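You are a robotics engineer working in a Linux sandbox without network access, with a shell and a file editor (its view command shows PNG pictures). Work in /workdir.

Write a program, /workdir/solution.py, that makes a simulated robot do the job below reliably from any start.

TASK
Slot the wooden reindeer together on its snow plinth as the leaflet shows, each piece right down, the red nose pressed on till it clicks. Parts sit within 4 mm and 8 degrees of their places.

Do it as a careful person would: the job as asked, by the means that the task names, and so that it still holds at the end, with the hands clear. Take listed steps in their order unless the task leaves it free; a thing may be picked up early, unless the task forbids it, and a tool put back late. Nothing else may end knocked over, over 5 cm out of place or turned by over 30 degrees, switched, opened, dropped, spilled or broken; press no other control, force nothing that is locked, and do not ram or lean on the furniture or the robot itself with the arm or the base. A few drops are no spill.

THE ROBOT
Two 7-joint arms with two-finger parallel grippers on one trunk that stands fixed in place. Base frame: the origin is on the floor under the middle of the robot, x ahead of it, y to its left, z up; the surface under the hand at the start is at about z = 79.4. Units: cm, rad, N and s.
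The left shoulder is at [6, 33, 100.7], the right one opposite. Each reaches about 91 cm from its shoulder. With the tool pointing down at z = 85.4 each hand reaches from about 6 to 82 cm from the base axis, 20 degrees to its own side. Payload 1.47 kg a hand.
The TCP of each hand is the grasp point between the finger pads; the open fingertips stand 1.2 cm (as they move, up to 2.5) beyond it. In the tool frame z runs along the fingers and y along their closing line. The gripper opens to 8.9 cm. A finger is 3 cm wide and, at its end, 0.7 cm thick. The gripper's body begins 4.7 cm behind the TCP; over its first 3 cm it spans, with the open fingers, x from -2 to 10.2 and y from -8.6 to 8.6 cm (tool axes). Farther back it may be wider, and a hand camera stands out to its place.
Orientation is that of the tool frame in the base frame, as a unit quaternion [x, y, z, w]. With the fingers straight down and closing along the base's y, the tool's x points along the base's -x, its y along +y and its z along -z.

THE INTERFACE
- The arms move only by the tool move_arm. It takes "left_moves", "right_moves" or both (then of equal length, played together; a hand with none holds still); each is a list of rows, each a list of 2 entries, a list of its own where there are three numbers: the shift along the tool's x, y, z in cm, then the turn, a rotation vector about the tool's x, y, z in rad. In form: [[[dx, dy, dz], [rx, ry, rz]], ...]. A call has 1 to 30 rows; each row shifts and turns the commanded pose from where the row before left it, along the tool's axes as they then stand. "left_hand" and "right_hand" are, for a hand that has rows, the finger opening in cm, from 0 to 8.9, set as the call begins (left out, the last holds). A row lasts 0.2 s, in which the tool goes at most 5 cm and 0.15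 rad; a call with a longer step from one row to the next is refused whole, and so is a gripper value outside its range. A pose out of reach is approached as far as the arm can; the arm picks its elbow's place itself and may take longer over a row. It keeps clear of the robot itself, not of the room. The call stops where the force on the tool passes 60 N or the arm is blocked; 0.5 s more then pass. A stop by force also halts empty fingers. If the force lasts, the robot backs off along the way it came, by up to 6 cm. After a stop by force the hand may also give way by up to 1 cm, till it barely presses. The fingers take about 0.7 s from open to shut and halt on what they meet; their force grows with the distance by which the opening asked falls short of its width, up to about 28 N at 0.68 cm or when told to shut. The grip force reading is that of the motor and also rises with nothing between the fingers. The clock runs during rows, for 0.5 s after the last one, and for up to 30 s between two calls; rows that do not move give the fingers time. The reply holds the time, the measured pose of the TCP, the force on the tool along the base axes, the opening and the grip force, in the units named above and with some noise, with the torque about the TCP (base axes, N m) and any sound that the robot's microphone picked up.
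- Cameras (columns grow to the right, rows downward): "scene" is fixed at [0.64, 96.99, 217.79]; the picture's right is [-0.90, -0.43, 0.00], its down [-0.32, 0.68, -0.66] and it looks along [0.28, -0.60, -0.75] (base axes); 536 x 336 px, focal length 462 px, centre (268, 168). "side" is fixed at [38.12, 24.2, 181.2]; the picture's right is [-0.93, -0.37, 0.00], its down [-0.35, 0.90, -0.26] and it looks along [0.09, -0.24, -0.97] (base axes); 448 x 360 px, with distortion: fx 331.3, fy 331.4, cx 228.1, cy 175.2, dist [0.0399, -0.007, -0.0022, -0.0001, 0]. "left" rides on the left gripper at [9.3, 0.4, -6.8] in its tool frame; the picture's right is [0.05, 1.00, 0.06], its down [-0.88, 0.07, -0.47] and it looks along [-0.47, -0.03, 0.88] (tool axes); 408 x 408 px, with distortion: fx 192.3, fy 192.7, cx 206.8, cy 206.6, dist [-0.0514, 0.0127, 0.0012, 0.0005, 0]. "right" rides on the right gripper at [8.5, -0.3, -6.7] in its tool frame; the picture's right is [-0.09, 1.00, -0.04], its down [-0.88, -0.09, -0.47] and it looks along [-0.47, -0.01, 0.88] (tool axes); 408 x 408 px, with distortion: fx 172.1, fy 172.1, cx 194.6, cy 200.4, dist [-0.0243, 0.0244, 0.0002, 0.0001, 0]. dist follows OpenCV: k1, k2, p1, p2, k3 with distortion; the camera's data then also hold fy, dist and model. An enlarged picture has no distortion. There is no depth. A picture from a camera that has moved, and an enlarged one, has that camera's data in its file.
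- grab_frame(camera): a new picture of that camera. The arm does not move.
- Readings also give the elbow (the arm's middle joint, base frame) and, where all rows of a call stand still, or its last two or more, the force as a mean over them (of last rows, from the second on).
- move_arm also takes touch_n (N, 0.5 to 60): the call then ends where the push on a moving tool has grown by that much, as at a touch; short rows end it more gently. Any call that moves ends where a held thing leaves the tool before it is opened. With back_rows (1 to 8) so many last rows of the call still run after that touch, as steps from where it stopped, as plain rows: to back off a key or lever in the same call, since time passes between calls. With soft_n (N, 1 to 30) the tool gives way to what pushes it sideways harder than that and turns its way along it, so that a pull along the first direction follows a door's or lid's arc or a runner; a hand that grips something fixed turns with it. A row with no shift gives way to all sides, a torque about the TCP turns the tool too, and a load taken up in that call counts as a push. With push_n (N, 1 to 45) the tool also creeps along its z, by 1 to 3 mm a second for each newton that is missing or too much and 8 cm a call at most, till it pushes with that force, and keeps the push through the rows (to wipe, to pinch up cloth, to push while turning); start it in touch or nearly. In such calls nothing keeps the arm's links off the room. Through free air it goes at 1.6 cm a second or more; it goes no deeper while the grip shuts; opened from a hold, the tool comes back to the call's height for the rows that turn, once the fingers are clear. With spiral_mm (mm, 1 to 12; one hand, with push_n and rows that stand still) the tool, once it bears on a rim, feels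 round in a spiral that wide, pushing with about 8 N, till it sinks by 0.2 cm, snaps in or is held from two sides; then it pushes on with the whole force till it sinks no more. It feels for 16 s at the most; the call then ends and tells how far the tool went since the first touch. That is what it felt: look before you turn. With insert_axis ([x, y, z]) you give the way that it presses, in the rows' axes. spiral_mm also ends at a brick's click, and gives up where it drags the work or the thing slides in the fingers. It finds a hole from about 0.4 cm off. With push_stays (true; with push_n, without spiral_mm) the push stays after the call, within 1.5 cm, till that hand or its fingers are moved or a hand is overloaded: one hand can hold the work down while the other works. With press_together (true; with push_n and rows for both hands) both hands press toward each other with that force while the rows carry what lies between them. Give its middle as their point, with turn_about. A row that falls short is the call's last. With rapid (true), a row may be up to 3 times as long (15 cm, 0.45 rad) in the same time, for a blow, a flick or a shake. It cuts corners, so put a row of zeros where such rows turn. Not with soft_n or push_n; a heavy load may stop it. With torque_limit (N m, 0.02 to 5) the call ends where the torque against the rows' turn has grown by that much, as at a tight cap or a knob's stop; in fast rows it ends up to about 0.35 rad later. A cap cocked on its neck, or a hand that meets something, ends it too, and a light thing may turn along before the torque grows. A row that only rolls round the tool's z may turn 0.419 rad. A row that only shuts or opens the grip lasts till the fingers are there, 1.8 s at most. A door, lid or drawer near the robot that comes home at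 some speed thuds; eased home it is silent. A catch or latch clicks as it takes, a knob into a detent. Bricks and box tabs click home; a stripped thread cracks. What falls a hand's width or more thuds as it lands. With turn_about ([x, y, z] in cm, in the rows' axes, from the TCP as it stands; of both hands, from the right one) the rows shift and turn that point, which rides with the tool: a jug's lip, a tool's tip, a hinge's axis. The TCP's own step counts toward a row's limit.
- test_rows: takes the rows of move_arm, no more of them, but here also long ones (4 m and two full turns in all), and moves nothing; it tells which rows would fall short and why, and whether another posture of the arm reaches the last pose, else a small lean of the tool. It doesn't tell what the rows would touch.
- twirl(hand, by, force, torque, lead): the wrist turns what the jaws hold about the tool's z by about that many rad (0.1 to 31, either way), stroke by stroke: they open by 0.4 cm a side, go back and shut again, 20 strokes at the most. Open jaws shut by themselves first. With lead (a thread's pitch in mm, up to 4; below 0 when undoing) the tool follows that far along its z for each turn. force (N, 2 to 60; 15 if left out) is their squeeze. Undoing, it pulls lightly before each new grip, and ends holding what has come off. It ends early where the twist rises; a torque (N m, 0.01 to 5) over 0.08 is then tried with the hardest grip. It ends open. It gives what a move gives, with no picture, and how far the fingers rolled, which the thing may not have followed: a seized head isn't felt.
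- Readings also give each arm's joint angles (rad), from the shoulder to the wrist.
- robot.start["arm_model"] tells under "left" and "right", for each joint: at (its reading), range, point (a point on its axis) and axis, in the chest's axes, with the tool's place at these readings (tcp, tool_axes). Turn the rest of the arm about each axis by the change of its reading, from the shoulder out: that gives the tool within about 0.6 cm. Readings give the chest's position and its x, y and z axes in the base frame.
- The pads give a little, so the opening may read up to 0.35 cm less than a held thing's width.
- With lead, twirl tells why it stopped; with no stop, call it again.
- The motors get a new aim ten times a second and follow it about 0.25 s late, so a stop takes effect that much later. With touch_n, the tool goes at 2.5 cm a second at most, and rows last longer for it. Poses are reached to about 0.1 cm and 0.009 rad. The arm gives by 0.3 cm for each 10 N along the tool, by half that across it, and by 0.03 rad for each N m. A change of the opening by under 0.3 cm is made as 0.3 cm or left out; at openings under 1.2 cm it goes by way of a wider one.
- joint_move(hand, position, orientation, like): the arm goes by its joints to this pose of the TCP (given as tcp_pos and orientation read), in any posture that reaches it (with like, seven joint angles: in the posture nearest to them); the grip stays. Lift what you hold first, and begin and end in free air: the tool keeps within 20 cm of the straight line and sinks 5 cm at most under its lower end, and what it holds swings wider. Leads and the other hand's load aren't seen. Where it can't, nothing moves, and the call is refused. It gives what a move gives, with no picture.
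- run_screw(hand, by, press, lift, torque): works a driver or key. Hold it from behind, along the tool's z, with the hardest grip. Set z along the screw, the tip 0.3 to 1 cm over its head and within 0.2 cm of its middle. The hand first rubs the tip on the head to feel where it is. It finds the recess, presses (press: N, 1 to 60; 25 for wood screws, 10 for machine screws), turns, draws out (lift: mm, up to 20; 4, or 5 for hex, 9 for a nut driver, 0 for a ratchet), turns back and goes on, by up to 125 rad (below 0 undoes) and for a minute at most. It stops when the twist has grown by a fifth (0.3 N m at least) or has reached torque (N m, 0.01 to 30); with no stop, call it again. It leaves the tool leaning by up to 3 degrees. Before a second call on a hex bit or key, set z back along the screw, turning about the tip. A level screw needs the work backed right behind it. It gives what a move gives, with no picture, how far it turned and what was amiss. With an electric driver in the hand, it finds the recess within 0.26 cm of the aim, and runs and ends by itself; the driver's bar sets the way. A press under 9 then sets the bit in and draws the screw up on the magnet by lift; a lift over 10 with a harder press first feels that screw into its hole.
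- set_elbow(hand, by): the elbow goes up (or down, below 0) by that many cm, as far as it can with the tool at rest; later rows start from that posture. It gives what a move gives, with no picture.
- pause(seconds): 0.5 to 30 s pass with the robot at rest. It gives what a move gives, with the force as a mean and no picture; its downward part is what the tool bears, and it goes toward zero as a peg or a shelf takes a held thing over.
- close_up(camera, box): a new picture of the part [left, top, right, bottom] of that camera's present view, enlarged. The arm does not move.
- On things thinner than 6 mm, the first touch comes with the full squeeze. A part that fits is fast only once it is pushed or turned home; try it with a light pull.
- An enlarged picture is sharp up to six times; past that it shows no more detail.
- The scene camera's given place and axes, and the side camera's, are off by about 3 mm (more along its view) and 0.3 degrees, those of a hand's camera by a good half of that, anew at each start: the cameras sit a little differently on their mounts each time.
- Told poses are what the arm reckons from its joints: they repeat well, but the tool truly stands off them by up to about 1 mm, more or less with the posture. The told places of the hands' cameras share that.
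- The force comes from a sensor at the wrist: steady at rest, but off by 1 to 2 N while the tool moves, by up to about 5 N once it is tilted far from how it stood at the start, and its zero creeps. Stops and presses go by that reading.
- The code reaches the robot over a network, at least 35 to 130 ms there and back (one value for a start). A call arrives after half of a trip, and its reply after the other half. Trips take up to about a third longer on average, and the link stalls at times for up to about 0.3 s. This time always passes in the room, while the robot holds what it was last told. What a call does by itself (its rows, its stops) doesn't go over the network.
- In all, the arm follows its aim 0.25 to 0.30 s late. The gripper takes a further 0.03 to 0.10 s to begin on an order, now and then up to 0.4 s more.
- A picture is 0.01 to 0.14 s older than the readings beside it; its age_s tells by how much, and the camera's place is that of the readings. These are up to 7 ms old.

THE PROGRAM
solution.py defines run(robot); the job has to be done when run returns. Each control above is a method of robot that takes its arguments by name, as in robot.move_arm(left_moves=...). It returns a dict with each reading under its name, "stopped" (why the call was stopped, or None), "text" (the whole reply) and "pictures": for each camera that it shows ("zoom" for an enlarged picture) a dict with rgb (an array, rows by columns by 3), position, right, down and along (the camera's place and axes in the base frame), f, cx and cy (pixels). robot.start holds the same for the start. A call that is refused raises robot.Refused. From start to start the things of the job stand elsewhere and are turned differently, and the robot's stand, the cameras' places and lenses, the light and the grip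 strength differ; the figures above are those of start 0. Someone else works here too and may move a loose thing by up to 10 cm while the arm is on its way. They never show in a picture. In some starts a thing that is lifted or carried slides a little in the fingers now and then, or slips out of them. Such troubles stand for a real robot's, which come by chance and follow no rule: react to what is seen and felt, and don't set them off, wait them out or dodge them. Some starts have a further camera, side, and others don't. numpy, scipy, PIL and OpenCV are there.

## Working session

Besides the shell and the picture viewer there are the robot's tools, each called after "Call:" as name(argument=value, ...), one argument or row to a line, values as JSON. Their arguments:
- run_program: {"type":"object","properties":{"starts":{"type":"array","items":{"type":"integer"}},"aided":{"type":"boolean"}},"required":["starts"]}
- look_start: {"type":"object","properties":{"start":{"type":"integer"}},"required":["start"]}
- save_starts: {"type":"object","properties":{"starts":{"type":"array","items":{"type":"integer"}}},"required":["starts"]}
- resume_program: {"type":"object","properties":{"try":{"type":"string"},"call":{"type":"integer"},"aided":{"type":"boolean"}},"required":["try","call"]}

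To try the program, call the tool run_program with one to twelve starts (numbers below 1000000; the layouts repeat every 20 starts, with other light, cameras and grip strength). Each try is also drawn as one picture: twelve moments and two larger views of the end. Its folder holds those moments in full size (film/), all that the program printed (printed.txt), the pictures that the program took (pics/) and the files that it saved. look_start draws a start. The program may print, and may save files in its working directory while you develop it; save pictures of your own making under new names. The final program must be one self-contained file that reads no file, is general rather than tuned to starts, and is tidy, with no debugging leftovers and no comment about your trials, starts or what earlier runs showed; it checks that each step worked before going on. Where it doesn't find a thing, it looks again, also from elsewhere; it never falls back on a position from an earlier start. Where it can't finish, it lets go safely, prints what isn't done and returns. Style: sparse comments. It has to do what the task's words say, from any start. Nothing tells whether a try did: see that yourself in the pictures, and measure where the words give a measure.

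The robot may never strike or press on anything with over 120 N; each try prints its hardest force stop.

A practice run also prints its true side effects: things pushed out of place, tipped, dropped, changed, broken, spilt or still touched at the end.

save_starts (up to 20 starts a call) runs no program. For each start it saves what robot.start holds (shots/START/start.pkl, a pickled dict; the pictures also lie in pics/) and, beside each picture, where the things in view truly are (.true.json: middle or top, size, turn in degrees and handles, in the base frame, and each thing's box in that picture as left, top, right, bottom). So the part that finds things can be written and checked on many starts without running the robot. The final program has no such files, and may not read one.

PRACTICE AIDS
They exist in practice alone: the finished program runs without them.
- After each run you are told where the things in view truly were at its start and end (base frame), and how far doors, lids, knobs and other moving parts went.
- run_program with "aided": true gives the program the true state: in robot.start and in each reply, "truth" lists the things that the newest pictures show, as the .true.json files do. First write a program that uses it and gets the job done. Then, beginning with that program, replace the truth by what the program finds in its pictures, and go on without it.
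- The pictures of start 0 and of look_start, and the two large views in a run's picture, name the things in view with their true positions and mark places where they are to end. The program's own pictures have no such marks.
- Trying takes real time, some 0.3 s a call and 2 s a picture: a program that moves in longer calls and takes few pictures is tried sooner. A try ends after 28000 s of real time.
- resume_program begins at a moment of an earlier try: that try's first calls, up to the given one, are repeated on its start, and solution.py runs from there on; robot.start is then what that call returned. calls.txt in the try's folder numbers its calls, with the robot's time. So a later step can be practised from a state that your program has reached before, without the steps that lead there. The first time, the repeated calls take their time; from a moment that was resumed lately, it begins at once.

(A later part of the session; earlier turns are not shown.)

```bash
cd /workdir && cat src/a_head.py src/c_pic.py src/b_arm.py
```

```text
"""Slots the wooden reindeer together on its plinth, in the leaflet's order."""
import heapq
import re
from collections import namedtuple
from contextlib import suppress
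from copy import copy
from itertools import compress, islice, product

import cv2
import numpy as np
from scipy.ndimage import gaussian_filter1d
from scipy.spatial.distance import cdist
from scipy.spatial.transform import Rotation

UP = np.array([0.0, 0.0, 1.0])
OPEN = 8.9
STILL = [[0.0, 0.0, 0.0], [0.0, 0.0, 0.0]]
CANT = 0.035  # how far the fingers may tilt a part that stands in its holder
SAG = 5.0  # how far a hand may sink in a move by the joints
STAND_OFF, TAKE_OVER = 14.0, 2.6  # distance and opening of a hand that is about to take a part from the other
NUDGES = [(0, 0), (0, 0), (0.06, 0), (-0.06, 0), (0, 0.018), (0, -0.018), (0.12, 0), (-0.12, 0)]  # aside, twist
STANDING, LYING, LEANING = range(3)  # how far a search goes
TRIES = 8


class Trouble(Exception):
    """A step could not be done."""


class Lost(Trouble):
    """A part is not where it was thought to be."""


class Gone(Trouble):
    """A part is nowhere to be found."""


# ---------------------------------------------------------------- poses

def unit(v):
    v = np.asarray(v, float)
    return v / np.maximum(np.linalg.norm(v, axis=-1, keepdims=True), 1e-12)


def rot(vector):
    return cv2.Rodrigues(np.asarray(vector, float))[0]


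def rotvec(R):
    return Rotation.from_matrix(R[:3, :3]).as_rotvec()


def pose(p=(0, 0, 0), R=None):
    T = np.eye(4)
    T[:3, 3] = p
    if R is not None:
        T[:3, :3] = R
    return T


def inverse(T):
    return np.linalg.inv(T)


def apply(T, points):
    return np.asarray(points, float) @ T[:3, :3].T + T[:3, 3]


def shifted(T, by):
    return pose(T[:3, 3] + by, T[:3, :3])


def raised(T, height):
    return shifted(T, UP * max(0.0, height - T[2, 3]))


def between(A, B, share):
    return pose(A[:3, 3] + share * (B[:3, 3] - A[:3, 3]), A[:3, :3] @ rot(share * rotvec(inverse(A) @ B)))


def apart(A, B):
    return np.linalg.norm(A[:3, 3] - B[:3, 3]), np.linalg.norm(rotvec(inverse(A) @ B))


def pointing(z, x_hint):
    z = unit(z)
    x = unit(x_hint - z * (x_hint @ z))
    return np.column_stack([x, np.cross(z, x), z])


def heading(angle):
    return np.array([np.cos(angle), np.sin(angle), 0.0])


def spiral(count):
    """Directions spread evenly all round."""
    z, angle = np.linspace(-1, 1, count + 2)[1:-1], np.arange(count) * 2.39996
    return np.c_[np.sqrt(1 - z * z) * np.cos(angle), np.sqrt(1 - z * z) * np.sin(angle), z]


# ---------------------------------------------------------------- pictures

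def camera_pose(data):
    return pose(data['position'], pointing(np.array(data['along']), np.array(data['right'])))


class Picture:
    """An undistorted picture and where it was taken from."""

    def __init__(self, data, arm=None):
        self.f, self.centre = data['f'], np.array([data['cx'], data['cy']]) - 0.5
        self.rgb = np.ascontiguousarray(data['rgb'], np.uint8)
        if data.get('dist') is not None:
            K = np.array([[self.f, 0, self.centre[0]], [0, self.f, self.centre[1]], [0, 0, 1]])
            lens = K.copy()
            lens[1, 1] = data.get('fy', self.f)
            self.rgb = cv2.undistort(self.rgb, lens, np.array(data['dist'], float), None, K)
        self.size = np.array(self.rgb.shape[1::-1])
        self.smooth = cv2.GaussianBlur(self.rgb.astype(np.float32), (0, 0), 0.6)
        self.told, self.offset = camera_pose(data), np.zeros(3)
        self.arm = arm
        self.hands = [(a.T.copy(), a.width) for a in (arm, arm.other)] if arm else []

    @property
    def T(self):
        return shifted(self.told @ self.arm.correction if self.arm else self.told, self.offset)

    def project(self, points):
        T = self.T
        seen = (points - T[:3, 3]) @ T[:3, :3]
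        return seen[..., :2] / np.maximum(seen[..., 2:], 0.5) * self.f + self.centre

    def rays(self, pixels):
        pixels = (np.asarray(pixels, float) - self.centre) / self.f
        return np.concatenate([pixels, np.ones_like(pixels[..., :1])], -1) @ self.T[:3, :3].T

    def on_level(self, pixels, z):
        rays, eye = self.rays(pixels), self.T[:3, 3]
        return eye + rays * (z - eye[2]) / np.minimum(rays[..., 2:], -1e-3)

    def inside(self, pixels, border=0):
        return ((pixels >= border) & (pixels <= self.size - 1 - border)).all(-1)


# ---------------------------------------------------------------- arms

class Chain:
    """Kinematics of one arm, used to choose postures."""

    def __init__(self, start, side):
        model = start['arm_model'][side]
        self.chest = pose(start['chest position'], np.array(start['chest axes']).T)
        self.at, self.range = np.array(model['at']), np.array(model['range'])
        self.points, self.axes = np.array(model['point']), unit(model['axis'])
        axes = np.array(model['tool_axes'])
        self.tool = pose(model['tcp'], pointing(axes[2], axes[0]))
        self.out = 1 if side == 'left' else -1
        self.shoulder = apply(self.chest, self.points[0])

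    def forward(self, q):
        T, points, axes = self.chest, [], []
        for point, axis, angle in zip(self.points, self.axes, q - self.at):
            points.append(apply(T, point))
            axes.append(T[:3, :3] @ axis)
            R = rot(axis * angle)
            T = T @ pose(point - R @ point, R)
        return T @ self.tool, np.array(points), np.array(axes)

    def solve(self, goal, q, swing):
        """Joint angles near q that reach goal with the elbow swung outward by about `swing`."""
        for _ in range(40):
            T, points, axes = self.forward(q)
            error = np.r_[(goal[:3, 3] - T[:3, 3]) / 30, rotvec(goal @ inverse(T)),
                          0.3 * (-self.out * np.sin(swing) - axes[3, 2])]
            if np.abs(error).max() < 5e-4:
                return q
            J = np.zeros((7, 7))
            J[:3], J[3:6] = np.cross(axes, T[:3, 3] - points).T / 30, axes.T
            J[6, :3] = 0.3 * np.cross(axes[:3], axes[3])[:, 2]
            step = J.T @ np.linalg.solve(J @ J.T + 2e-4 * np.eye(7), error)
            q = q + step * min(1.0, 0.4 / np.abs(step).max())
        return None

    def posture(self, goal):
        """The most comfortable posture for goal and its cost, or (None, inf)."""
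        wrist = goal[:3, 3] - 25 * goal[:3, 2] - self.shoulder
        inward = -self.out * np.arctan2(wrist[1], wrist[0])
        best = (None, np.inf)
        if np.linalg.norm(wrist) > 72.5:
            return best
        for bend in ((-0.5, 1.4), (-1.9, 1.0), (1.2, 1.0))[:1 if goal[2, 2] < -0.85 else 3]:
            seed = np.array([inward - 0.9, 0.6, 1.0, 1.8, *bend, 0.0])
            seed[6] = -self.out * rotvec(inverse(self.forward(seed)[0]) @ goal)[2]
            for swing in (0.45, 0.8, 0.1):
                q = self.solve(goal, seed, swing)
                if q is None:
                    continue
                q[::2] = (q[::2] + np.pi) % (2 * np.pi) - np.pi
                margin = np.minimum(q - self.range[:, 0], self.range[:, 1] - q)
                margin[3] = min(2.9 - q[3], q[3] - 0.55)
                cost = 0.3 * abs(swing - 0.45) + 3 * (np.clip(0.5 - margin, 0, None) ** 2).sum() \
                    + max(0.0, 0.5 - abs(q[5]))
                if margin.min() > 0.1 and cost < best[1]:
                    best = (q, cost)
                if best[1] < 0.2:
                    return best
        return best

    def eased(self, T, most, reach=71.0):
        """T, with the fingers leaning outward by up to `most` where the arm would be at full stretch."""
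        wrist = T[:3, 3] - 25 * T[:3, 2] - self.shoulder
        lean = np.clip((np.linalg.norm(wrist) - reach) / 25, 0, most)
        return pose(T[:3, 3], rot(lean * unit(np.cross(T[:3, 2], wrist))) @ T[:3, :3])

    def postures(self, start, goal, count):
        found = (self.posture(between(start, goal, share))[0] for share in np.linspace(0, 1, count + 1)[1:])
        return [q for q in found if q is not None]

    def spheres(self, q):
        """The forearm and the hand as spheres: middles and radii."""
        T, points, _ = self.forward(q)
        wrist = T[:3, 3] - 23 * T[:3, 2]
        middles = np.vstack([np.linspace(points[3], points[4], 7), wrist,
                             apply(T, [[0, 0, -14], [0, 0, -6], [9.5, 0, -8], [0, 0, 0]])])
        return middles, np.r_[np.full(9, 5.5), 7.0, 3.5, 3.5]


class Arm:
    def __init__(self, robot, side):
        self.robot, self.side = robot, side
        self.chain = Chain(robot.start, side)
        self.out = self.chain.out
        self.other, self.busy, self.watching = None, False, False
        self.clicks = self.failures = 0
        self.read(robot.start)
        self.lens = robot.start['pictures'][side]
        self.mount = inverse(self.T) @ camera_pose(self.lens)
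        self.correction = np.eye(4)

    def read(self, reply):
        key = self.side + '_'
        self.T = pose(reply[key + 'tcp_pos'], Rotation.from_quat(reply[key + 'orientation']).as_matrix())
        self.force = np.array(reply[key + 'force'], float)
        self.torque = np.array(reply[key + 'wrist_torque'], float)
        self.width = reply[key + 'gripper_width']
        self.q = np.array(reply[key + 'joint angles'], float)

    def call(self, control, **arguments):
        try:
            reply = getattr(self.robot, control)(**arguments)
        except self.robot.Refused as refusal:
            note('refused', refusal)  #D
            raise Trouble('the %s arm refused a move' % self.side) from refusal
        self.read(reply)
        self.other.read(reply)
        self.clicks += bool(re.search('heard:.*(snap|click)', reply['text']))
        heard(self, control, arguments, reply)  #D
        return reply

    def rows_to(self, goals, step, turn):
        rows, T = [], self.T
        for goal in goals:
            way, twist = goal[:3, 3] - T[:3, 3], rotvec(inverse(T) @ goal)
            n = max(1, int(np.ceil(max(np.linalg.norm(way) / step, np.linalg.norm(twist) / turn))))
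            for i in range(n):
                R = T[:3, :3] @ rot(twist * i / n)
                rows.append([(R.T @ way / n).tolist(), (twist / n).tolist()])
            T = goal
        return rows

    def play(self, rows, opening=None, **options):
        if opening is not None:
            options[self.side + '_hand'] = float(opening)
        for i in range(0, len(rows), 30):
            reply = self.call('move_arm', **{self.side + '_moves': rows[i:i + 30]}, **options)
            if reply['stopped']:
                break
        return reply

    def move(self, *goals, step=4.0, turn=0.13, rest=0, **options):
        return self.play(self.rows_to(goals, step, turn) + [STILL] * rest, **options)

    def grip(self, opening):
        return self.play([STILL] * 2, opening)

    def push(self, home, force, **options):
        """Presses on with this force and stays over `home`, from which the load bends the arm away."""
        back = (0.8 * (home[:3, 3] - self.T[:3, 3]) + 0.01 * self.force) * [1, 1, 0]
        self.play([[(back @ self.T[:3, :3]).tolist(), STILL[1]]] + [STILL] * 3, push_n=force, **options)

    def halfway(self, start, goal):
        """The pose between two, turned the way round that the wrist can go."""
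        middle, q = between(start, goal, 0.5), self.chain.posture(goal)[0]
        if q is not None and abs(q[6] - self.q[6]) > 1.5:
            facing = self.chain.forward((q + self.q) / 2)[0][:3, 0]
            middle[:3, :3] = pointing(start[:3, 2] + goal[:3, 2], facing)
        return middle

    def reaches(self, *goals):
        reply = self.robot.test_rows(**{self.side + '_moves': self.rows_to(goals, 100, 3.2)})
        if 'short' in reply['text']: note('test', self.side, reply['text'][:330])  #D
        return 'short' not in reply['text']

    def jump(self, goal, q):
        """Goes to goal by the joints, in a posture like q. Tells whether it got there."""
        with suppress(Trouble):
            self.call('joint_move', hand=self.side, position=goal[:3, 3].tolist(), like=q.tolist(),
                      orientation=Rotation.from_matrix(goal[:3, :3]).as_quat().tolist())
        return self.is_at(goal)

    def is_at(self, goal):
        distance, angle = apart(self.T, goal)
        return distance < 0.9 and angle < 0.15

    @property
    def eye(self):
        return self.T @ self.mount @ self.correction

    def look(self, points=None, margin=0.0):
        """A picture from this hand's camera, enlarged to the given points."""
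        if points is None:
            data = self.robot.grab_frame(camera=self.side)['pictures'][self.side]
        else:
            seen = apply(inverse(self.eye), points)
            depth = np.maximum(seen[:, 2:], 1.0)
            pixels = seen[:, :2] / depth * self.lens['f'] + [self.lens['cx'], self.lens['cy']]
            size = np.array(self.lens['rgb'].shape[1::-1])
            low, high = np.clip(pixels.min(0), 0, size), np.clip(pixels.max(0), 0, size)
            half = (high - low).max() / 2 + margin * self.lens['f'] / depth.mean()
            half = np.clip(half, size.min() / 12, size.min() / 2 - 2)
            middle = np.clip((low + high) / 2, half, size - half)
            box = [int(round(v)) for v in (*(middle - half), *(middle + half))]
            data = self.robot.close_up(camera=self.side, box=box)['pictures']['zoom']
        return keep(Picture(data, self))  #D
        return Picture(data, self)
```

```bash
cd /workdir && cat src/m_bench.py src/k_grasp.py
```

```text
# ---------------------------------------------------------------- getting about

class Bench:
    """What is known of the workplace, and how the hands get about in it."""

    def __init__(self, robot):
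        NOW['b'] = self  #D
        self.robot = robot
        self.left, self.right = self.arms = Arm(robot, 'left'), Arm(robot, 'right')
        self.left.other, self.right.other = self.right, self.left
        self.stretch = np.ones(2)
        plates = make_plates()
        self.board = Thing('board', plates['board'], self.stretch)
        self.plinth = Thing('plinth', plates['plinth'], self.stretch)
        self.parts = [Thing(kind, plates[kind], self.stretch) for kind in SEARCH_ORDER]
        self.holders, self.last_seen, self.disturbed = [], {}, False
        self.built = {}  # part: its pose on the plinth, in the order of the steps
        self.held = {}  # arm: part and grasp
        self.caught = {}  # the same for a nose that has slipped, and may ride behind the pads until they open

    @property
    def level(self):
        return self.board.T[2, 3]

    @property
    def carried(self):
        return [part for part, _ in self.held.values()]

    @property
    def loose(self):
        return [part for part in self.parts if part not in [*self.built, *self.carried]]

    def things(self, but=()):
        return [t for t in [self.plinth] + self.holders + self.parts if t.T is not None and t not in but]

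    def leaflet(self):
        u, high = (v.ravel() for v in np.meshgrid(np.arange(-38, 39, 1.5), np.arange(0, 30, 1.5)))
        return self.board.at(np.c_[u, 12.5 + 0.5 * high, high])

    def floor(self, points):
        """The height of the table, the board or the plinth under the points."""
        u, v, _ = (apply(inverse(self.board.T), points) / self.stretch[0]).T
        off_board = (u < BOARD[0]) | (u > BOARD[1]) | (v < BOARD[2]) | (v > BOARD[3])
        u, v, _ = (apply(inverse(self.plinth.T), points) / self.stretch[0] / self.plinth.plate.high).T
        return self.level + self.stretch[1] * (PLINTH_HIGH * (np.hypot(u, v) < 1) - BOARD_THICK * off_board)

    def obstacles(self, but=()):
        """Points on all that a hand could meet. What a part may lie on is given a little low, to be come near."""
        low = np.vstack([self.board.cloud(), self.plinth.cloud()] + [thing.cloud() for thing in self.holders])
        parts = [part.cloud() for part in self.parts if part.T is not None and part not in but]
        peg = self.board.at(PEG + np.array(list(product((-0.25, 0.25), (-0.25, 0.25), (0, -0.5)))))
        return np.vstack([self.leaflet(), low - 0.17 * UP, peg] + parts)

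    def above_floor(self, T, opening):
        points = apply(T, hand_points(opening))
        return (points[:, 2] - self.floor(points)).min()

    def cells(self, points):
        return tuple(np.clip(np.round(apply(inverse(self.board.T), points)[:, :2]).astype(int) + 80, 0, 159).T)

    def skyline(self):
        """Heights to stay above, cm by cm. Loose parts get a wide berth, since someone may move them."""
        total = np.full((160, 160), self.level + 12 * any(part.T is None for part in self.parts), np.float32)
        for things, berth in (([], 1), (self.things(self.carried), 3), (self.things([*self.carried, *self.built]), 9)):
            points = np.vstack([thing.cloud() for thing in things]) if things else self.leaflet()
            heights = np.zeros_like(total)
            np.maximum.at(heights, self.cells(points), points[:, 2])
            disc = cv2.getStructuringElement(cv2.MORPH_ELLIPSE, (2 * berth + 1,) * 2)
            total = np.maximum(total, cv2.dilate(heights, disc))
        return total

    def bulk(self, arm):
        """Points on the hand and its load, in the tool's axes."""
        if arm in self.held:
            return np.vstack([hand_points(arm.width), apply(inverse(arm.T), self.held[arm][0].outline())])
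        return np.vstack([hand_points(0.0), hand_points(OPEN)])

    def cruise(self, arm, start, goal, skyline):
        """The height of the TCP at which the hand and its load clear everything between two poses."""
        distance, angle = apart(start, goal)
        points, height = self.bulk(arm), 0.0
        for share in np.linspace(0, 1, 1 + int(np.ceil(distance / 2 + angle / 0.15))):
            T = between(start, goal, share)
            places = apply(T, points)
            height = max(height, (skyline[self.cells(places)] - places[:, 2]).max() + T[2, 3])
        return height + 2.0

    def go(self, arm, *goals, step=4.0, **options):
        """A straight move that keeps track of the load, and is gentler with one."""
        reply = arm.move(*goals, step=min(step, 2.5) if arm in self.held else step, **options)
        self.follow()
        return reply

    def follow(self):
        for arm, (part, grasp) in list(self.held.items()):
            part.T = arm.T @ inverse(grasp.hand)
            if 0.3 < arm.width < grasp.width - 0.6:
                arm.grip(0.0)
            if arm.width <= 0.3 < grasp.width:
                del self.held[arm]
                if part.kind == 'nose':
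                    self.caught[arm] = (copy(part), grasp._replace(width=0.0))
                raise self.lost(part, 'slipped out of the fingers')

    def lose(self, part):
        if part.T is not None:
            self.last_seen[part.kind], part.T, self.disturbed = copy(part), None, True

    def lost(self, part, why):
        note('LOST', part.kind, why, apply(inverse(self.board.T), part.middle))  #D
        self.lose(part)
        return Lost('the %s %s' % (part.kind, why))

    def gap(self, arm, q, others):
        """The least distance between this arm and the other one in any of its given postures."""
        if q is None:
            return -np.inf
        a, radii = arm.chain.spheres(q)
        return min(((cdist(a, b) - radii[:, None] - radii).min() for b, _ in map(arm.other.chain.spheres, others)),
                   default=np.inf)

    def effort(self, arm, T, lift, cant=CANT):
        """How awkward a pose and the lift from it are; infinite where the forearm would not keep off things."""
        q, cost = arm.chain.posture(arm.chain.eased(T, cant))
        if q is None:
            return np.inf
        middles = arm.chain.spheres(q)[0][:8]
        if middles[:, 2].min() < self.level + 9 or cdist(middles, self.obstacles(self.carried)[::5]).min() < 7.5:
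            return np.inf
        return (cost + arm.chain.posture(arm.chain.eased(shifted(T, UP * lift), cant))[1]) / 2

    def park(self, arm, route=(), berth=3.0):
        """Takes a hand aside, as far as is needed to give the other arm's route this berth."""
        spots = [pose([x, y * arm.out, self.level + 27], pointing(-UP, heading(np.pi + turn * arm.out)))
                 for x, y, turn in ((36, 36, 0.7), (34, 54, 0.9), (22, 68, 1.3))]
        gaps = [min(berth, self.gap(arm, arm.chain.posture(T)[0], route)) for T in spots]
        return self.travel(arm, spots[np.argmax(gaps)])

    def drawn_in(self, arm, T):
        """T, or the nearest pose that is in reach."""
        inward = unit((arm.chain.shoulder - T[:3, 3]) * [1, 1, 0])
        poses = [arm.chain.eased(shifted(T, inward * back), 0.25, 68.5) for back in range(0, 20, 3)]
        return next((T for T in poses if arm.chain.posture(T)[0] is not None), T)

    def glide(self, arm, goal, **options):
        goals = [arm.halfway(arm.T, goal), goal]
        if arm.reaches(*goals):
            self.go(arm, *goals, **options)
        return arm.is_at(goal)

    def jump(self, arm, goal, skyline):
        """Goes by the joints, unless the hand would sweep through something on that way."""
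        q = arm.chain.posture(goal)[0]
        if q is None:
            return False
        lowest = min(arm.T[2, 3], goal[2, 3]) - SAG
        sweep = [raised(arm.chain.forward(angles)[0], lowest) for angles in np.linspace(arm.q, q, 16)]
        if any(T[2, 3] < self.cruise(arm, T, T, skyline) - 1.5 for T in sweep):
            note('sweep', arm.side, min(T[2, 3] - self.cruise(arm, T, T, skyline) for T in sweep), arm.q, q)  #D
            return False
        there = arm.jump(goal, q)
        self.follow()
        return there

    def swing(self, arm, goal, skyline, **options):
        """Crosses by the joints, above all that stands on the board, since the hand strays and sags on the way."""
        top = max(self.level + 12, *(thing.outline()[:, 2].max() for thing in self.things(self.carried)))
        hang = max(-(self.bulk(arm) @ T[2, :3]).min() for T in (arm.T, goal))
        for height in top + hang + SAG + np.array([1.5, 7.0]):
            up, down = ([self.drawn_in(arm, raised(T, z)) for z in np.linspace(T[2, 3], height, 3)[1:]]
                        for T in (arm.T, goal))
            if apart(arm.T, up[1])[0] > 0.3:
                self.go(arm, *up)
            if self.jump(arm, down[1], skyline):
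                self.go(arm, down[0], goal, **options)
                break
        return arm.is_at(goal)

    def make_way(self, arm, route, berth):
        """Sends the other hand aside, unless it is at work."""
        if not arm.other.busy:
            was_busy, arm.busy = arm.busy, True
            self.park(arm.other, route, berth)
            arm.busy = was_busy

    def travel(self, arm, goal, opening=None, rest=0):
        """Up, across and down to goal. Tells whether the hand got there."""
        skyline, middle = self.skyline(), arm.halfway(arm.T, goal)
        height = max(self.cruise(arm, arm.T, middle, skyline), self.cruise(arm, middle, goal, skyline))
        start, end = (self.drawn_in(arm, raised(T, height)) if T[2, 3] < height else T for T in (arm.T, goal))
        q, final = (arm.chain.posture(T)[0] for T in (end, goal))
        if q is None or final is None:
            note('travel: no posture', arm.side, goal[:3, 3], goal[:3, 2], height)  #D
            return False
        route = [arm.q, *arm.chain.postures(start, end, 4), final]
        gaps = [self.gap(arm, angles, [arm.other.q]) for angles in route]
        if min(gaps) < min(1.0, gaps[0] - 1) or gaps[-1] < 0:
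            note('crowded', arm.side)  #D
            self.make_way(arm, route, 3.0)
        arm.watching = False
        if apart(start, arm.T)[0] > 0.3:
            self.go(arm, self.over(arm, arm.T, height), start)
        options = dict(opening=opening, rest=rest if end is goal else 0)
        straight = arm in self.held or np.abs(q - arm.q).max() < 2.2
        if not (straight and self.glide(arm, end, **options) or self.swing(arm, end, skyline, **options)):
            self.make_way(arm, route, 10.0)
            if not (self.glide(arm, end, **options) or self.swing(arm, end, skyline, **options)):
                note('travel failed', arm.side, arm.q, q)  #D
                return False
        for _ in range(2):
            # near full stretch the elbow has to be just right
            if final[3] < 1.1 and np.abs(q - arm.q).max() > 0.25:
                note('elbow', arm.side, arm.q, q)  #D
                if not arm.is_at(end):
                    self.go(arm, self.over(arm, arm.T, height), end)
                if not self.jump(arm, end, skyline):
                    self.swing(arm, end, skyline)
            if apart(arm.T, goal)[0] > 0.3:
                if self.go(arm, self.over(arm, goal, height), goal, step=3.0, rest=rest)['stopped']:
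                    break
            if apart(arm.T, goal)[0] > 0.4: note('travel short', arm.side, *apart(arm.T, goal), arm.q, final)  #D
            if arm.is_at(goal):
                return True
        return False

    @staticmethod
    def over(arm, T, height):
        """The pose through which a hand leaves or comes to T on its way at this height."""
        rise = np.clip(height - T[2, 3], 0, 7)
        return arm.chain.eased(shifted(T, UP * rise), 0.017 * rise, 69.5)

    def reach(self, arm, goal, opening=None):
        if not self.travel(arm, goal, opening, rest=2):
            arm.failures += 1
            raise Trouble('the %s hand did not get to where it was needed' % arm.side)

    def vantage(self, arm, points, eye, skyline, others=()):
        """A tool pose that has the camera at eye and the points in view, or None."""
        sight, best = unit(points.mean(0) - eye), (np.inf, None)
        limit = 0.94 * min(arm.lens['rgb'].shape[:2]) / 2 / arm.lens['f']
        for turn in (0.0, 0.5, -0.4, 1.0, -0.8, 1.5):
            upright = pointing(-UP, heading(np.pi + arm.out * turn))
            axis = upright @ unit([-0.35, 0, 1])
            swing = unit(np.cross(axis, sight)) * np.arccos(np.clip(axis @ sight, -1, 1))
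            for share in (0.0, 0.35, 0.7, 1.0):
                R = rot(swing * share) @ upright
                T = pose(eye - R @ arm.mount[:3, 3], R)
                seen = apply(inverse(T @ arm.mount), points)
                lost = (np.abs(seen[:, :2]).max(1) > limit * seen[:, 2]) | hand_hides(T, OPEN, eye, points)
                cost = 6 * lost.mean() + 0.15 * abs(turn) + 0.1 * share
                if lost.mean() > 0.25 or cost + 0.1 > best[0] or T[2, 3] < self.cruise(arm, T, T, skyline):
                    continue
                q, effort = arm.chain.posture(T)
                if cost + effort < best[0] and self.gap(arm, q, others) > 3:
                    best = (cost + effort, T)
        return best[1]

    def view_from(self, arm, points, eyes, others=()):
        """Brings the camera to the first of the eyes that it can take."""
        skyline = self.skyline()
        for eye in eyes:
            T = self.vantage(arm, points, eye, skyline, others)
            if T is not None and self.travel(arm, T, OPEN, rest=2):
                note('view', arm.side, [e is eye for e in eyes].index(True), apply(inverse(self.board.T), eye), T[:3, 2], arm.q)  #D
                return True
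        note('NO VIEW', arm.side)  #D
        return False

    def look_from(self, arm, points, eye):
        """A picture from a place in the board's axes, or from as near to it as is comfortable."""
        eye, easy = self.board.at(eye), arm.chain.shoulder * [0, 0.6, 0] + [34, 0, self.level + 36]
        self.view_from(arm, points, [eye + share * (easy - eye) for share in (0.0, 0.2, 0.45, 0.7, 1.0)])
        return arm.look(points, 0.8)

    def watch(self, arm, points, others=(), sides=(0.8, 1.0, 0.6, 0.35)):
        """Sets this hand's camera low and aslant to the reindeer, to see the points."""
        ways = [far * np.array([-arm.out * np.sin(side) * np.cos(high), -np.cos(side) * np.cos(high), np.sin(high)])
                for high in (0.35, 0.5, 0.65, 0.8) for side in sides for far in (27, 32)]
        eyes = [points.mean(0) + self.board.T[:3, :3] @ way for way in ways]
        arm.watching = self.view_from(arm, points, eyes, others)


# ---------------------------------------------------------------- grasps

# hand: the tool's pose in the part's axes; wide and loose: the openings before the grip and after it.
Grasp = namedtuple('Grasp', 'cost by hand width wide loose')
PAD = 1.5


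def face_grasps(part):
    """Grips on the two faces of a plate, with the fingers leaning in its plane."""
    cells = part.plate.area * part.stretch
    balance, width = cells[:, 0].mean(), THICK * part.stretch[0]
    grasps = []
    for lean in (0.0, 0.25, -0.25, 0.5, -0.5, 0.8, -0.8, 1.15, -1.15, 1.55, -1.55, 2.3, -2.3, np.pi):
        side, ahead = np.array([np.cos(lean), 0, np.sin(lean)]), np.array([np.sin(lean), 0, -np.cos(lean)])
        across, along = cells @ side[::2], cells @ ahead[::2]
        for offset in np.arange(np.ceil(across.min() * 3), across.max() * 3) / 3:
            under = np.abs(across - offset) < PAD
            for depth in along[under].min() + np.array([0.9, 1.3, 1.7, 2.2, 2.8, 3.5]):
                pad = cells[under & (along < depth)]
                area, lever = 0.09 * len(pad), abs(pad[:, 0].mean() - balance)
                if area < 1.5 or lever > 3.5:
                    continue
                cost = 3 / area + 0.2 * lever / np.sqrt(pad.var(0).sum()) + 0.6 * abs(lean)
                place = offset * side + (depth - fingertip(width)) * ahead
                grasps += [Grasp(cost, 'faces', pose(place, pointing(ahead, sign * side)), width, 2.0, 1.3)
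                           for sign in (-1, 1)]
    return grasps


def pinches(across, along, middle, reach):
    """Where pads that reach so far to either side of `middle` can pinch an outline: low, high, flaw."""
    away = np.abs(along - middle)
    core = np.sort(across[away < 0.6 * reach])
    for run in np.split(core, np.flatnonzero(np.diff(core) > 1.6) + 1) + [core]:
        if len(run) < 2 or not 0.9 < run[-1] - run[0] < 8.6:
            continue
        near = (across > run[0] - 1.2) & (across < run[-1] + 1.2)
        slants, touches, ends = [], [], []
        for sign, end in ((-1, run[0]), (1, run[-1])):
            out = sign * (across - end)
            most = out[near & (away < reach)].max()
            slants.append(2.5 * (out[near & (away < reach + 0.4)].max() - most))
            touches.append(along[near & (away < reach) & (out > most - 0.05)])
            ends.append(end + sign * most)
        skew = max(0, touches[0].min() - touches[1].max(), touches[1].min() - touches[0].max()) / np.ptp(ends)
        if max(slants) < 0.3 and skew < 0.12 and np.ptp(ends) < 8.6:
            yield ends[0], ends[1], sum(slants) + 3 * skew, np.concatenate(touches).mean()


def edge_grasps(part):
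    """Grips on two cut edges of a plate that lies on its side. A leaning finger grips with its corner."""
    cells = part.plate.area * part.stretch
    points = np.vstack([part.plate.points * part.stretch, cells])
    down = np.array([0, -np.sign(part.T[2, 1]), 0])
    grasps = []
    for angle in np.arange(0, np.pi - 0.01, np.pi / 18):
        closing, strip = np.array([np.cos(angle), 0, np.sin(angle)]), np.array([-np.sin(angle), 0, np.cos(angle)])
        across, along = points @ closing[::2], points @ strip[::2]
        for middle in np.arange(along.min(), along.max(), 0.3):
            for reach, leans in ((PAD - 0.2, [0.0]), (0.5, [0.45, -0.45, 0.75, -0.75])):
                for low, high, flaw, touch in set(pinches(across, along, middle, reach)):
                    width, centre = high - low, closing * (low + high) / 2
                    lever = np.linalg.norm((centre + touch * strip)[::2] - cells.mean(0))
                    for lean in leans:
                        ahead = np.cos(lean) * down + np.sin(lean) * strip
                        side = np.cos(lean) * strip - np.sin(lean) * down
                        # the middle of the pad's rounded corner, or of its end
                        corner = centre + middle * strip + (THICK / 2 * part.stretch[0] - 0.08 - 0.35) * down
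                        place = corner + np.sign(lean) * (PAD - 0.3) * side - (fingertip(width) - 0.35) * ahead
                        cost = 1.5 + 2 * flaw + 0.2 * lever + max(0, width - 7.6)
                        grasps += [Grasp(cost, 'edges', pose(place, pointing(ahead, sign * side)), width,
                                         min(width + 1.0, OPEN), min(width + 0.8, OPEN)) for sign in (-1, 1)]
    return grasps


def ball_grasps(part):
    """Grips on the nose's equator."""
    radius, grasps = NOSE_RADIUS * part.stretch[0], []
    for spin, lean in product(np.arange(24) * np.pi / 12, np.arange(-3, 4) * 0.3):
        R = rot(UP * spin) @ pointing(-UP, heading(0)) @ rot([0, lean, 0])
        for aside in (0.0, 0.45, -0.45, 0.9, -0.9):
            place = UP * NOSE_FLAT * part.stretch[1] - R @ [aside, 0, fingertip(2 * radius) - 0.55]
            grasps.append(Grasp(1.2 * abs(lean) + 0.6 * abs(aside), 'ball', pose(place, R), 2 * radius,
                                2 * radius + 1.2, 2 * radius + 0.8))
    return grasps


def grasps_of(part):
    if part.kind == 'nose':
        grasps = ball_grasps(part)
    else:
        flatness = abs(part.T[2, 1])
        grasps = (face_grasps(part) if flatness < 0.93 else []) + (edge_grasps(part) if flatness > 0.4 else [])
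    return sorted((g for g in grasps if (part.T @ g.hand)[2, 2] < -0.35), key=lambda g: g.cost)


def way_in(T):
    """The direction, about upward, along which the open fingers come and go."""
    return unit(UP - T[2, 1] * T[:3, 1])


def room(T, opening, way, points):
    """The hand's least clearance on its way to T."""
    points = points[np.linalg.norm(points - apply(T, [2, 0, -12]), axis=1) < 28]
    least = hand_clearance(T, opening, points)
    for back in (1.0, 2.2, 3.6, 5.2, 7.5):
        if least > 0:
            least = min(least, hand_clearance(shifted(T, back * way), opening, points))
    return least
```

```bash
cd /workdir && grep -E "roll|hole|found nose|FOUND nose|!.*(60|force on the tool pass)" runs/039_start135/notes.txt | cut -c1-220 | head -60
```

```text
  58.4 found nose 0.98 [15.55 -8.51  0.82] y [-0.  1.  0.] z [0. 0. 1.] ('true', array([-0.09,  0.03,  0.  ]), 0)
 214.9 FOUND nose 0.98 [15.6  -8.5   0.86] y [-0.  1.  0.] z [0. 0. 1.] ('true', array([-0.09, -0.02,  0.04]), 0)
 214.9 hole 0.0 -8.31 [ 0.67 -0.73  0.1 ] 95.77 ('true', array([-0.09, -0.02,  0.04]), 0) #29
 442.4 FOUND nose 0.93 [ 8.34 -8.11  1.02] y [-0.  1.  0.] z [0. 0. 1.] ('true', array([-0.04,  0.03,  0.1 ]), 145)
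 461.0 FOUND nose 0.96 [ 8.38 -8.14  0.95] y [-0.  1.  0.] z [0. 0. 1.] ('true', array([-0.07, -0.  ,  0.04]), 145)
 461.0 hole 45.14 -8.75 [-0.55 -0.06  0.83] 146.24 ('true', array([-0.07, -0.  ,  0.04]), 145) #101
 461.0 roll None None
 498.1 FOUND nose 0.98 [ -4.03 -12.44   0.95] y [-0.  1.  0.] z [0. 0. 1.] ('true', array([-0.09,  0.  ,  0.03]), 145)
 498.1 hole 40.48 -8.04 [-0.5  -0.2   0.85] 147.71 ('true', array([-0.09,  0.  ,  0.03]), 145) #103
 498.1 roll left [42.76  0.3  77.23]
 512.6 rolled [ 0.06 -0.02 -0.13] [-0.15 -0.02 -0.45] [ 0.1 -0.5  0.6] ('true', array([1.51, 1.2 , 0.13]), 0)
 523.6 FOUND nose 1.0 [ -2.88 -13.97   0.9 ] y [-0.  1.  0.] z [0. 0. 1.] ('true', array([-0.05,  0.08,  0.08]), 0)
 523.6 hole 0.0 -6.74 [ 0.67 -0.73  0.1 ] 95.77 ('true', array([-0.05,  0.08,  0.08]), 0) #104
 645.9 FOUND nose 0.92 [11.98 -4.41  0.94] y [-0.  1.  0.] z [0. 0. 1.] ('true', array([-0.02,  0.01,  0.02]), 145)
 659.7 FOUND nose 0.99 [11.98 -4.42  0.93] y [-0.  1.  0.] z [0. 0. 1.] ('true', array([-0.03,  0.01,  0.01]), 145)
 659.7 hole 35.87 -8.2 [-0.14 -0.51  0.85] 147.82 ('true', array([-0.03,  0.01,  0.01]), 145) #134
 659.7 roll None None
 699.5 FOUND nose 1.0 [ -4.12 -12.44   0.92] y [-0.  1.  0.] z [0. 0. 1.] ('true', array([ 0.01, -0.01,  0.01]), 145)
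 699.5 hole 31.47 -8.3 [-0.01 -0.58  0.81] 144.33 ('true', array([ 0.01, -0.01,  0.01]), 145) #136
 699.5 roll right [45.   -0.92 77.21]
 715.9 rolled [ 0.05  0.02 -0.12] [ 0.05 -0.07 -0.41] [-0.4  1.  -0.3] ('true', array([-1.79, -0.71,  0.01]), 157)
 732.1 FOUND nose 0.95 [ -5.35 -10.42   1.01] y [-0.  1.  0.] z [0. 0. 1.] ('true', array([-0.05,  0.07,  0.09]), 129)
 732.1 hole 14.01 -5.49 [0.38 0.62 0.68] 133.06 ('true', array([-0.05,  0.07,  0.09]), 129) #137
 732.1 roll None None
 767.9 FOUND nose 0.98 [ -4.17 -12.45   0.95] y [-0.  1.  0.] z [0. 0. 1.] ('true', array([0.01, 0.04, 0.03]), 121)
 767.9 hole 12.38 -6.64 [0.57 0.65 0.5 ] 120.14 ('true', array([0.01, 0.04, 0.03]), 121) #139
 767.9 roll left [46.13  2.88 77.23]
 786.6 rolled [-0.03 -0.02 -0.13] [ 0.06  0.02 -0.2 ] [0.6 1.3 3.2] ('true', array([-1.29, -1.46,  0.03]), 6)
 805.7 FOUND nose 1.0 [ -5.83 -11.24   0.93] y [-0.  1.  0.] z [0. 0. 1.] ('true', array([-0.05, -0.03,  0.11]), 0)
 805.7 hole 0.0 -7.71 [ 0.67 -0.73  0.1 ] 95.77 ('true', array([-0.05, -0.03,  0.11]), 0) #140
 919.1 FOUND nose 0.9 [13.39 -4.88  0.82] y [-0.  1.  0.] z [0. 0. 1.] ('true', array([-0.12,  0.01,  0.  ]), 0)
 934.0 FOUND nose 1.0 [13.4  -4.87  0.85] y [-0.  1.  0.] z [0. 0. 1.] ('true', array([-0.11,  0.  ,  0.03]), 0)
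 934.0 hole 0.0 -8.29 [ 0.67 -0.73  0.1 ] 95.77 ('true', array([-0.11,  0.  ,  0.03]), 0) #168
 934.0 roll None None
 984.3 FOUND nose 0.99 [ -4.07 -12.48   0.81] y [-0.  1.  0.] z [0. 0. 1.] ('true', array([-0.03,  0.03, -0.01]), 0)
 984.3 hole 0.0 -7.57 [ 0.67 -0.73  0.1 ] 95.77 ('true', array([-0.03,  0.03, -0.01]), 0) #170
 984.3 roll left [44.62  3.32 77.09]
1000.4 rolled [ 0.03 -0.02 -0.08] [ 0.03 -0.05 -0.07] [0.7 0.1 4.3] ('true', array([ 0.27, -2.07, -0.11]), 6)
1014.9 FOUND nose 1.0 [ -6.11 -12.76   0.86] y [-0.  1.  0.] z [0. 0. 1.] ('true', array([-0.07,  0.09,  0.04]), 0)
1014.9 hole 0.0 -6.98 [ 0.67 -0.73  0.1 ] 95.77 ('true', array([-0.07,  0.09,  0.04]), 0) #171
1014.9 roll left [42.7   2.88 77.14]
1025.8 rolled [-0.06 -0.04 -0.17] [ 0.02 -0.12 -0.11] [0.9 0.  3.9] ('true', array([ 2.13,  0.79, -0.06]), 5)
1037.2 FOUND nose 1.0 [ -5.37 -14.84   0.87] y [-0.  1.  0.] z [0. 0. 1.] ('true', array([-0.06,  0.09,  0.06]), 0)
1037.2 hole 0.0 -6.94 [ 0.67 -0.73  0.1 ] 95.77 ('true', array([-0.06,  0.09,  0.06]), 0) #172
1037.2 roll left [43.3   0.83 77.16]
1050.5 rolled [-0.   -0.01 -0.15] [-0.01 -0.   -0.05] [-0.2  1.   4.3] ('true', array([-1.16,  2.59, -0.04]), 5)
1063.4 FOUND nose 0.99 [ -2.91 -13.72   0.88] y [-0.  1.  0.] z [0. 0. 1.] ('true', array([0.  , 0.  , 0.06]), 0)
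1063.4 hole 0.0 -6.83 [ 0.67 -0.73  0.1 ] 95.77 ('true', array([0.  , 0.  , 0.06]), 0) #173
1063.4 roll left [45.35  1.19 77.16]
1074.5 rolled [ 0.   -0.   -0.18] [-0.01  0.06 -0.14] [0.  0.3 1.7] ('true', array([-2.1 , -1.  ,  0.06]), 1)
1086.6 FOUND nose 1.0 [ -3.94 -11.74   0.85] y [-0.  1.  0.] z [0. 0. 1.] ('true', array([ 0.01, -0.01,  0.03]), 0)
1086.6 hole 0.0 -7.63 [ 0.67 -0.73  0.1 ] 95.77 ('true', array([ 0.01, -0.01,  0.03]), 0) #174
1086.6 roll right [44.41  2.79 77.13]
1102.7 rolled [ 0.01  0.11 -0.1 ] [ 0.09  0.03 -0.1 ] [-0.3  0.2  5.1] ('true', array([ 1.21, -1.91, -0.07]), 3)
1119.2 FOUND nose 0.99 [ -5.78 -12.95   0.85] y [-0.  1.  0.] z [0. 0. 1.] ('true', array([-0.06,  0.06,  0.04]), 0)
1119.2 hole 0.0 -7.31 [ 0.67 -0.73  0.1 ] 95.77 ('true', array([-0.06,  0.06,  0.04]), 0) #175
1119.2 roll left [43.01  1.65 77.14]
1130.3    ! left move_arm [0.3 0.1 1.7] stops so far: 1, the hardest at 60 N | stopped in row 15 (left hand): the force on the tool passed its limit at 60 N (the readings are from after the stop); the commanded pose is n
1130.3 rolled [-0.06 -0.07 -0.12] [0.99 0.81 0.01] [0.3 0.1 1.7] ('true', array([1.64, 1.76, 0.04]), 0)
1141.8 FOUND nose 0.99 [ -4.   -14.56   0.87] y [-0.  1.  0.] z [0. 0. 1.] ('true', array([-0.01,  0.02,  0.05]), 0)
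```

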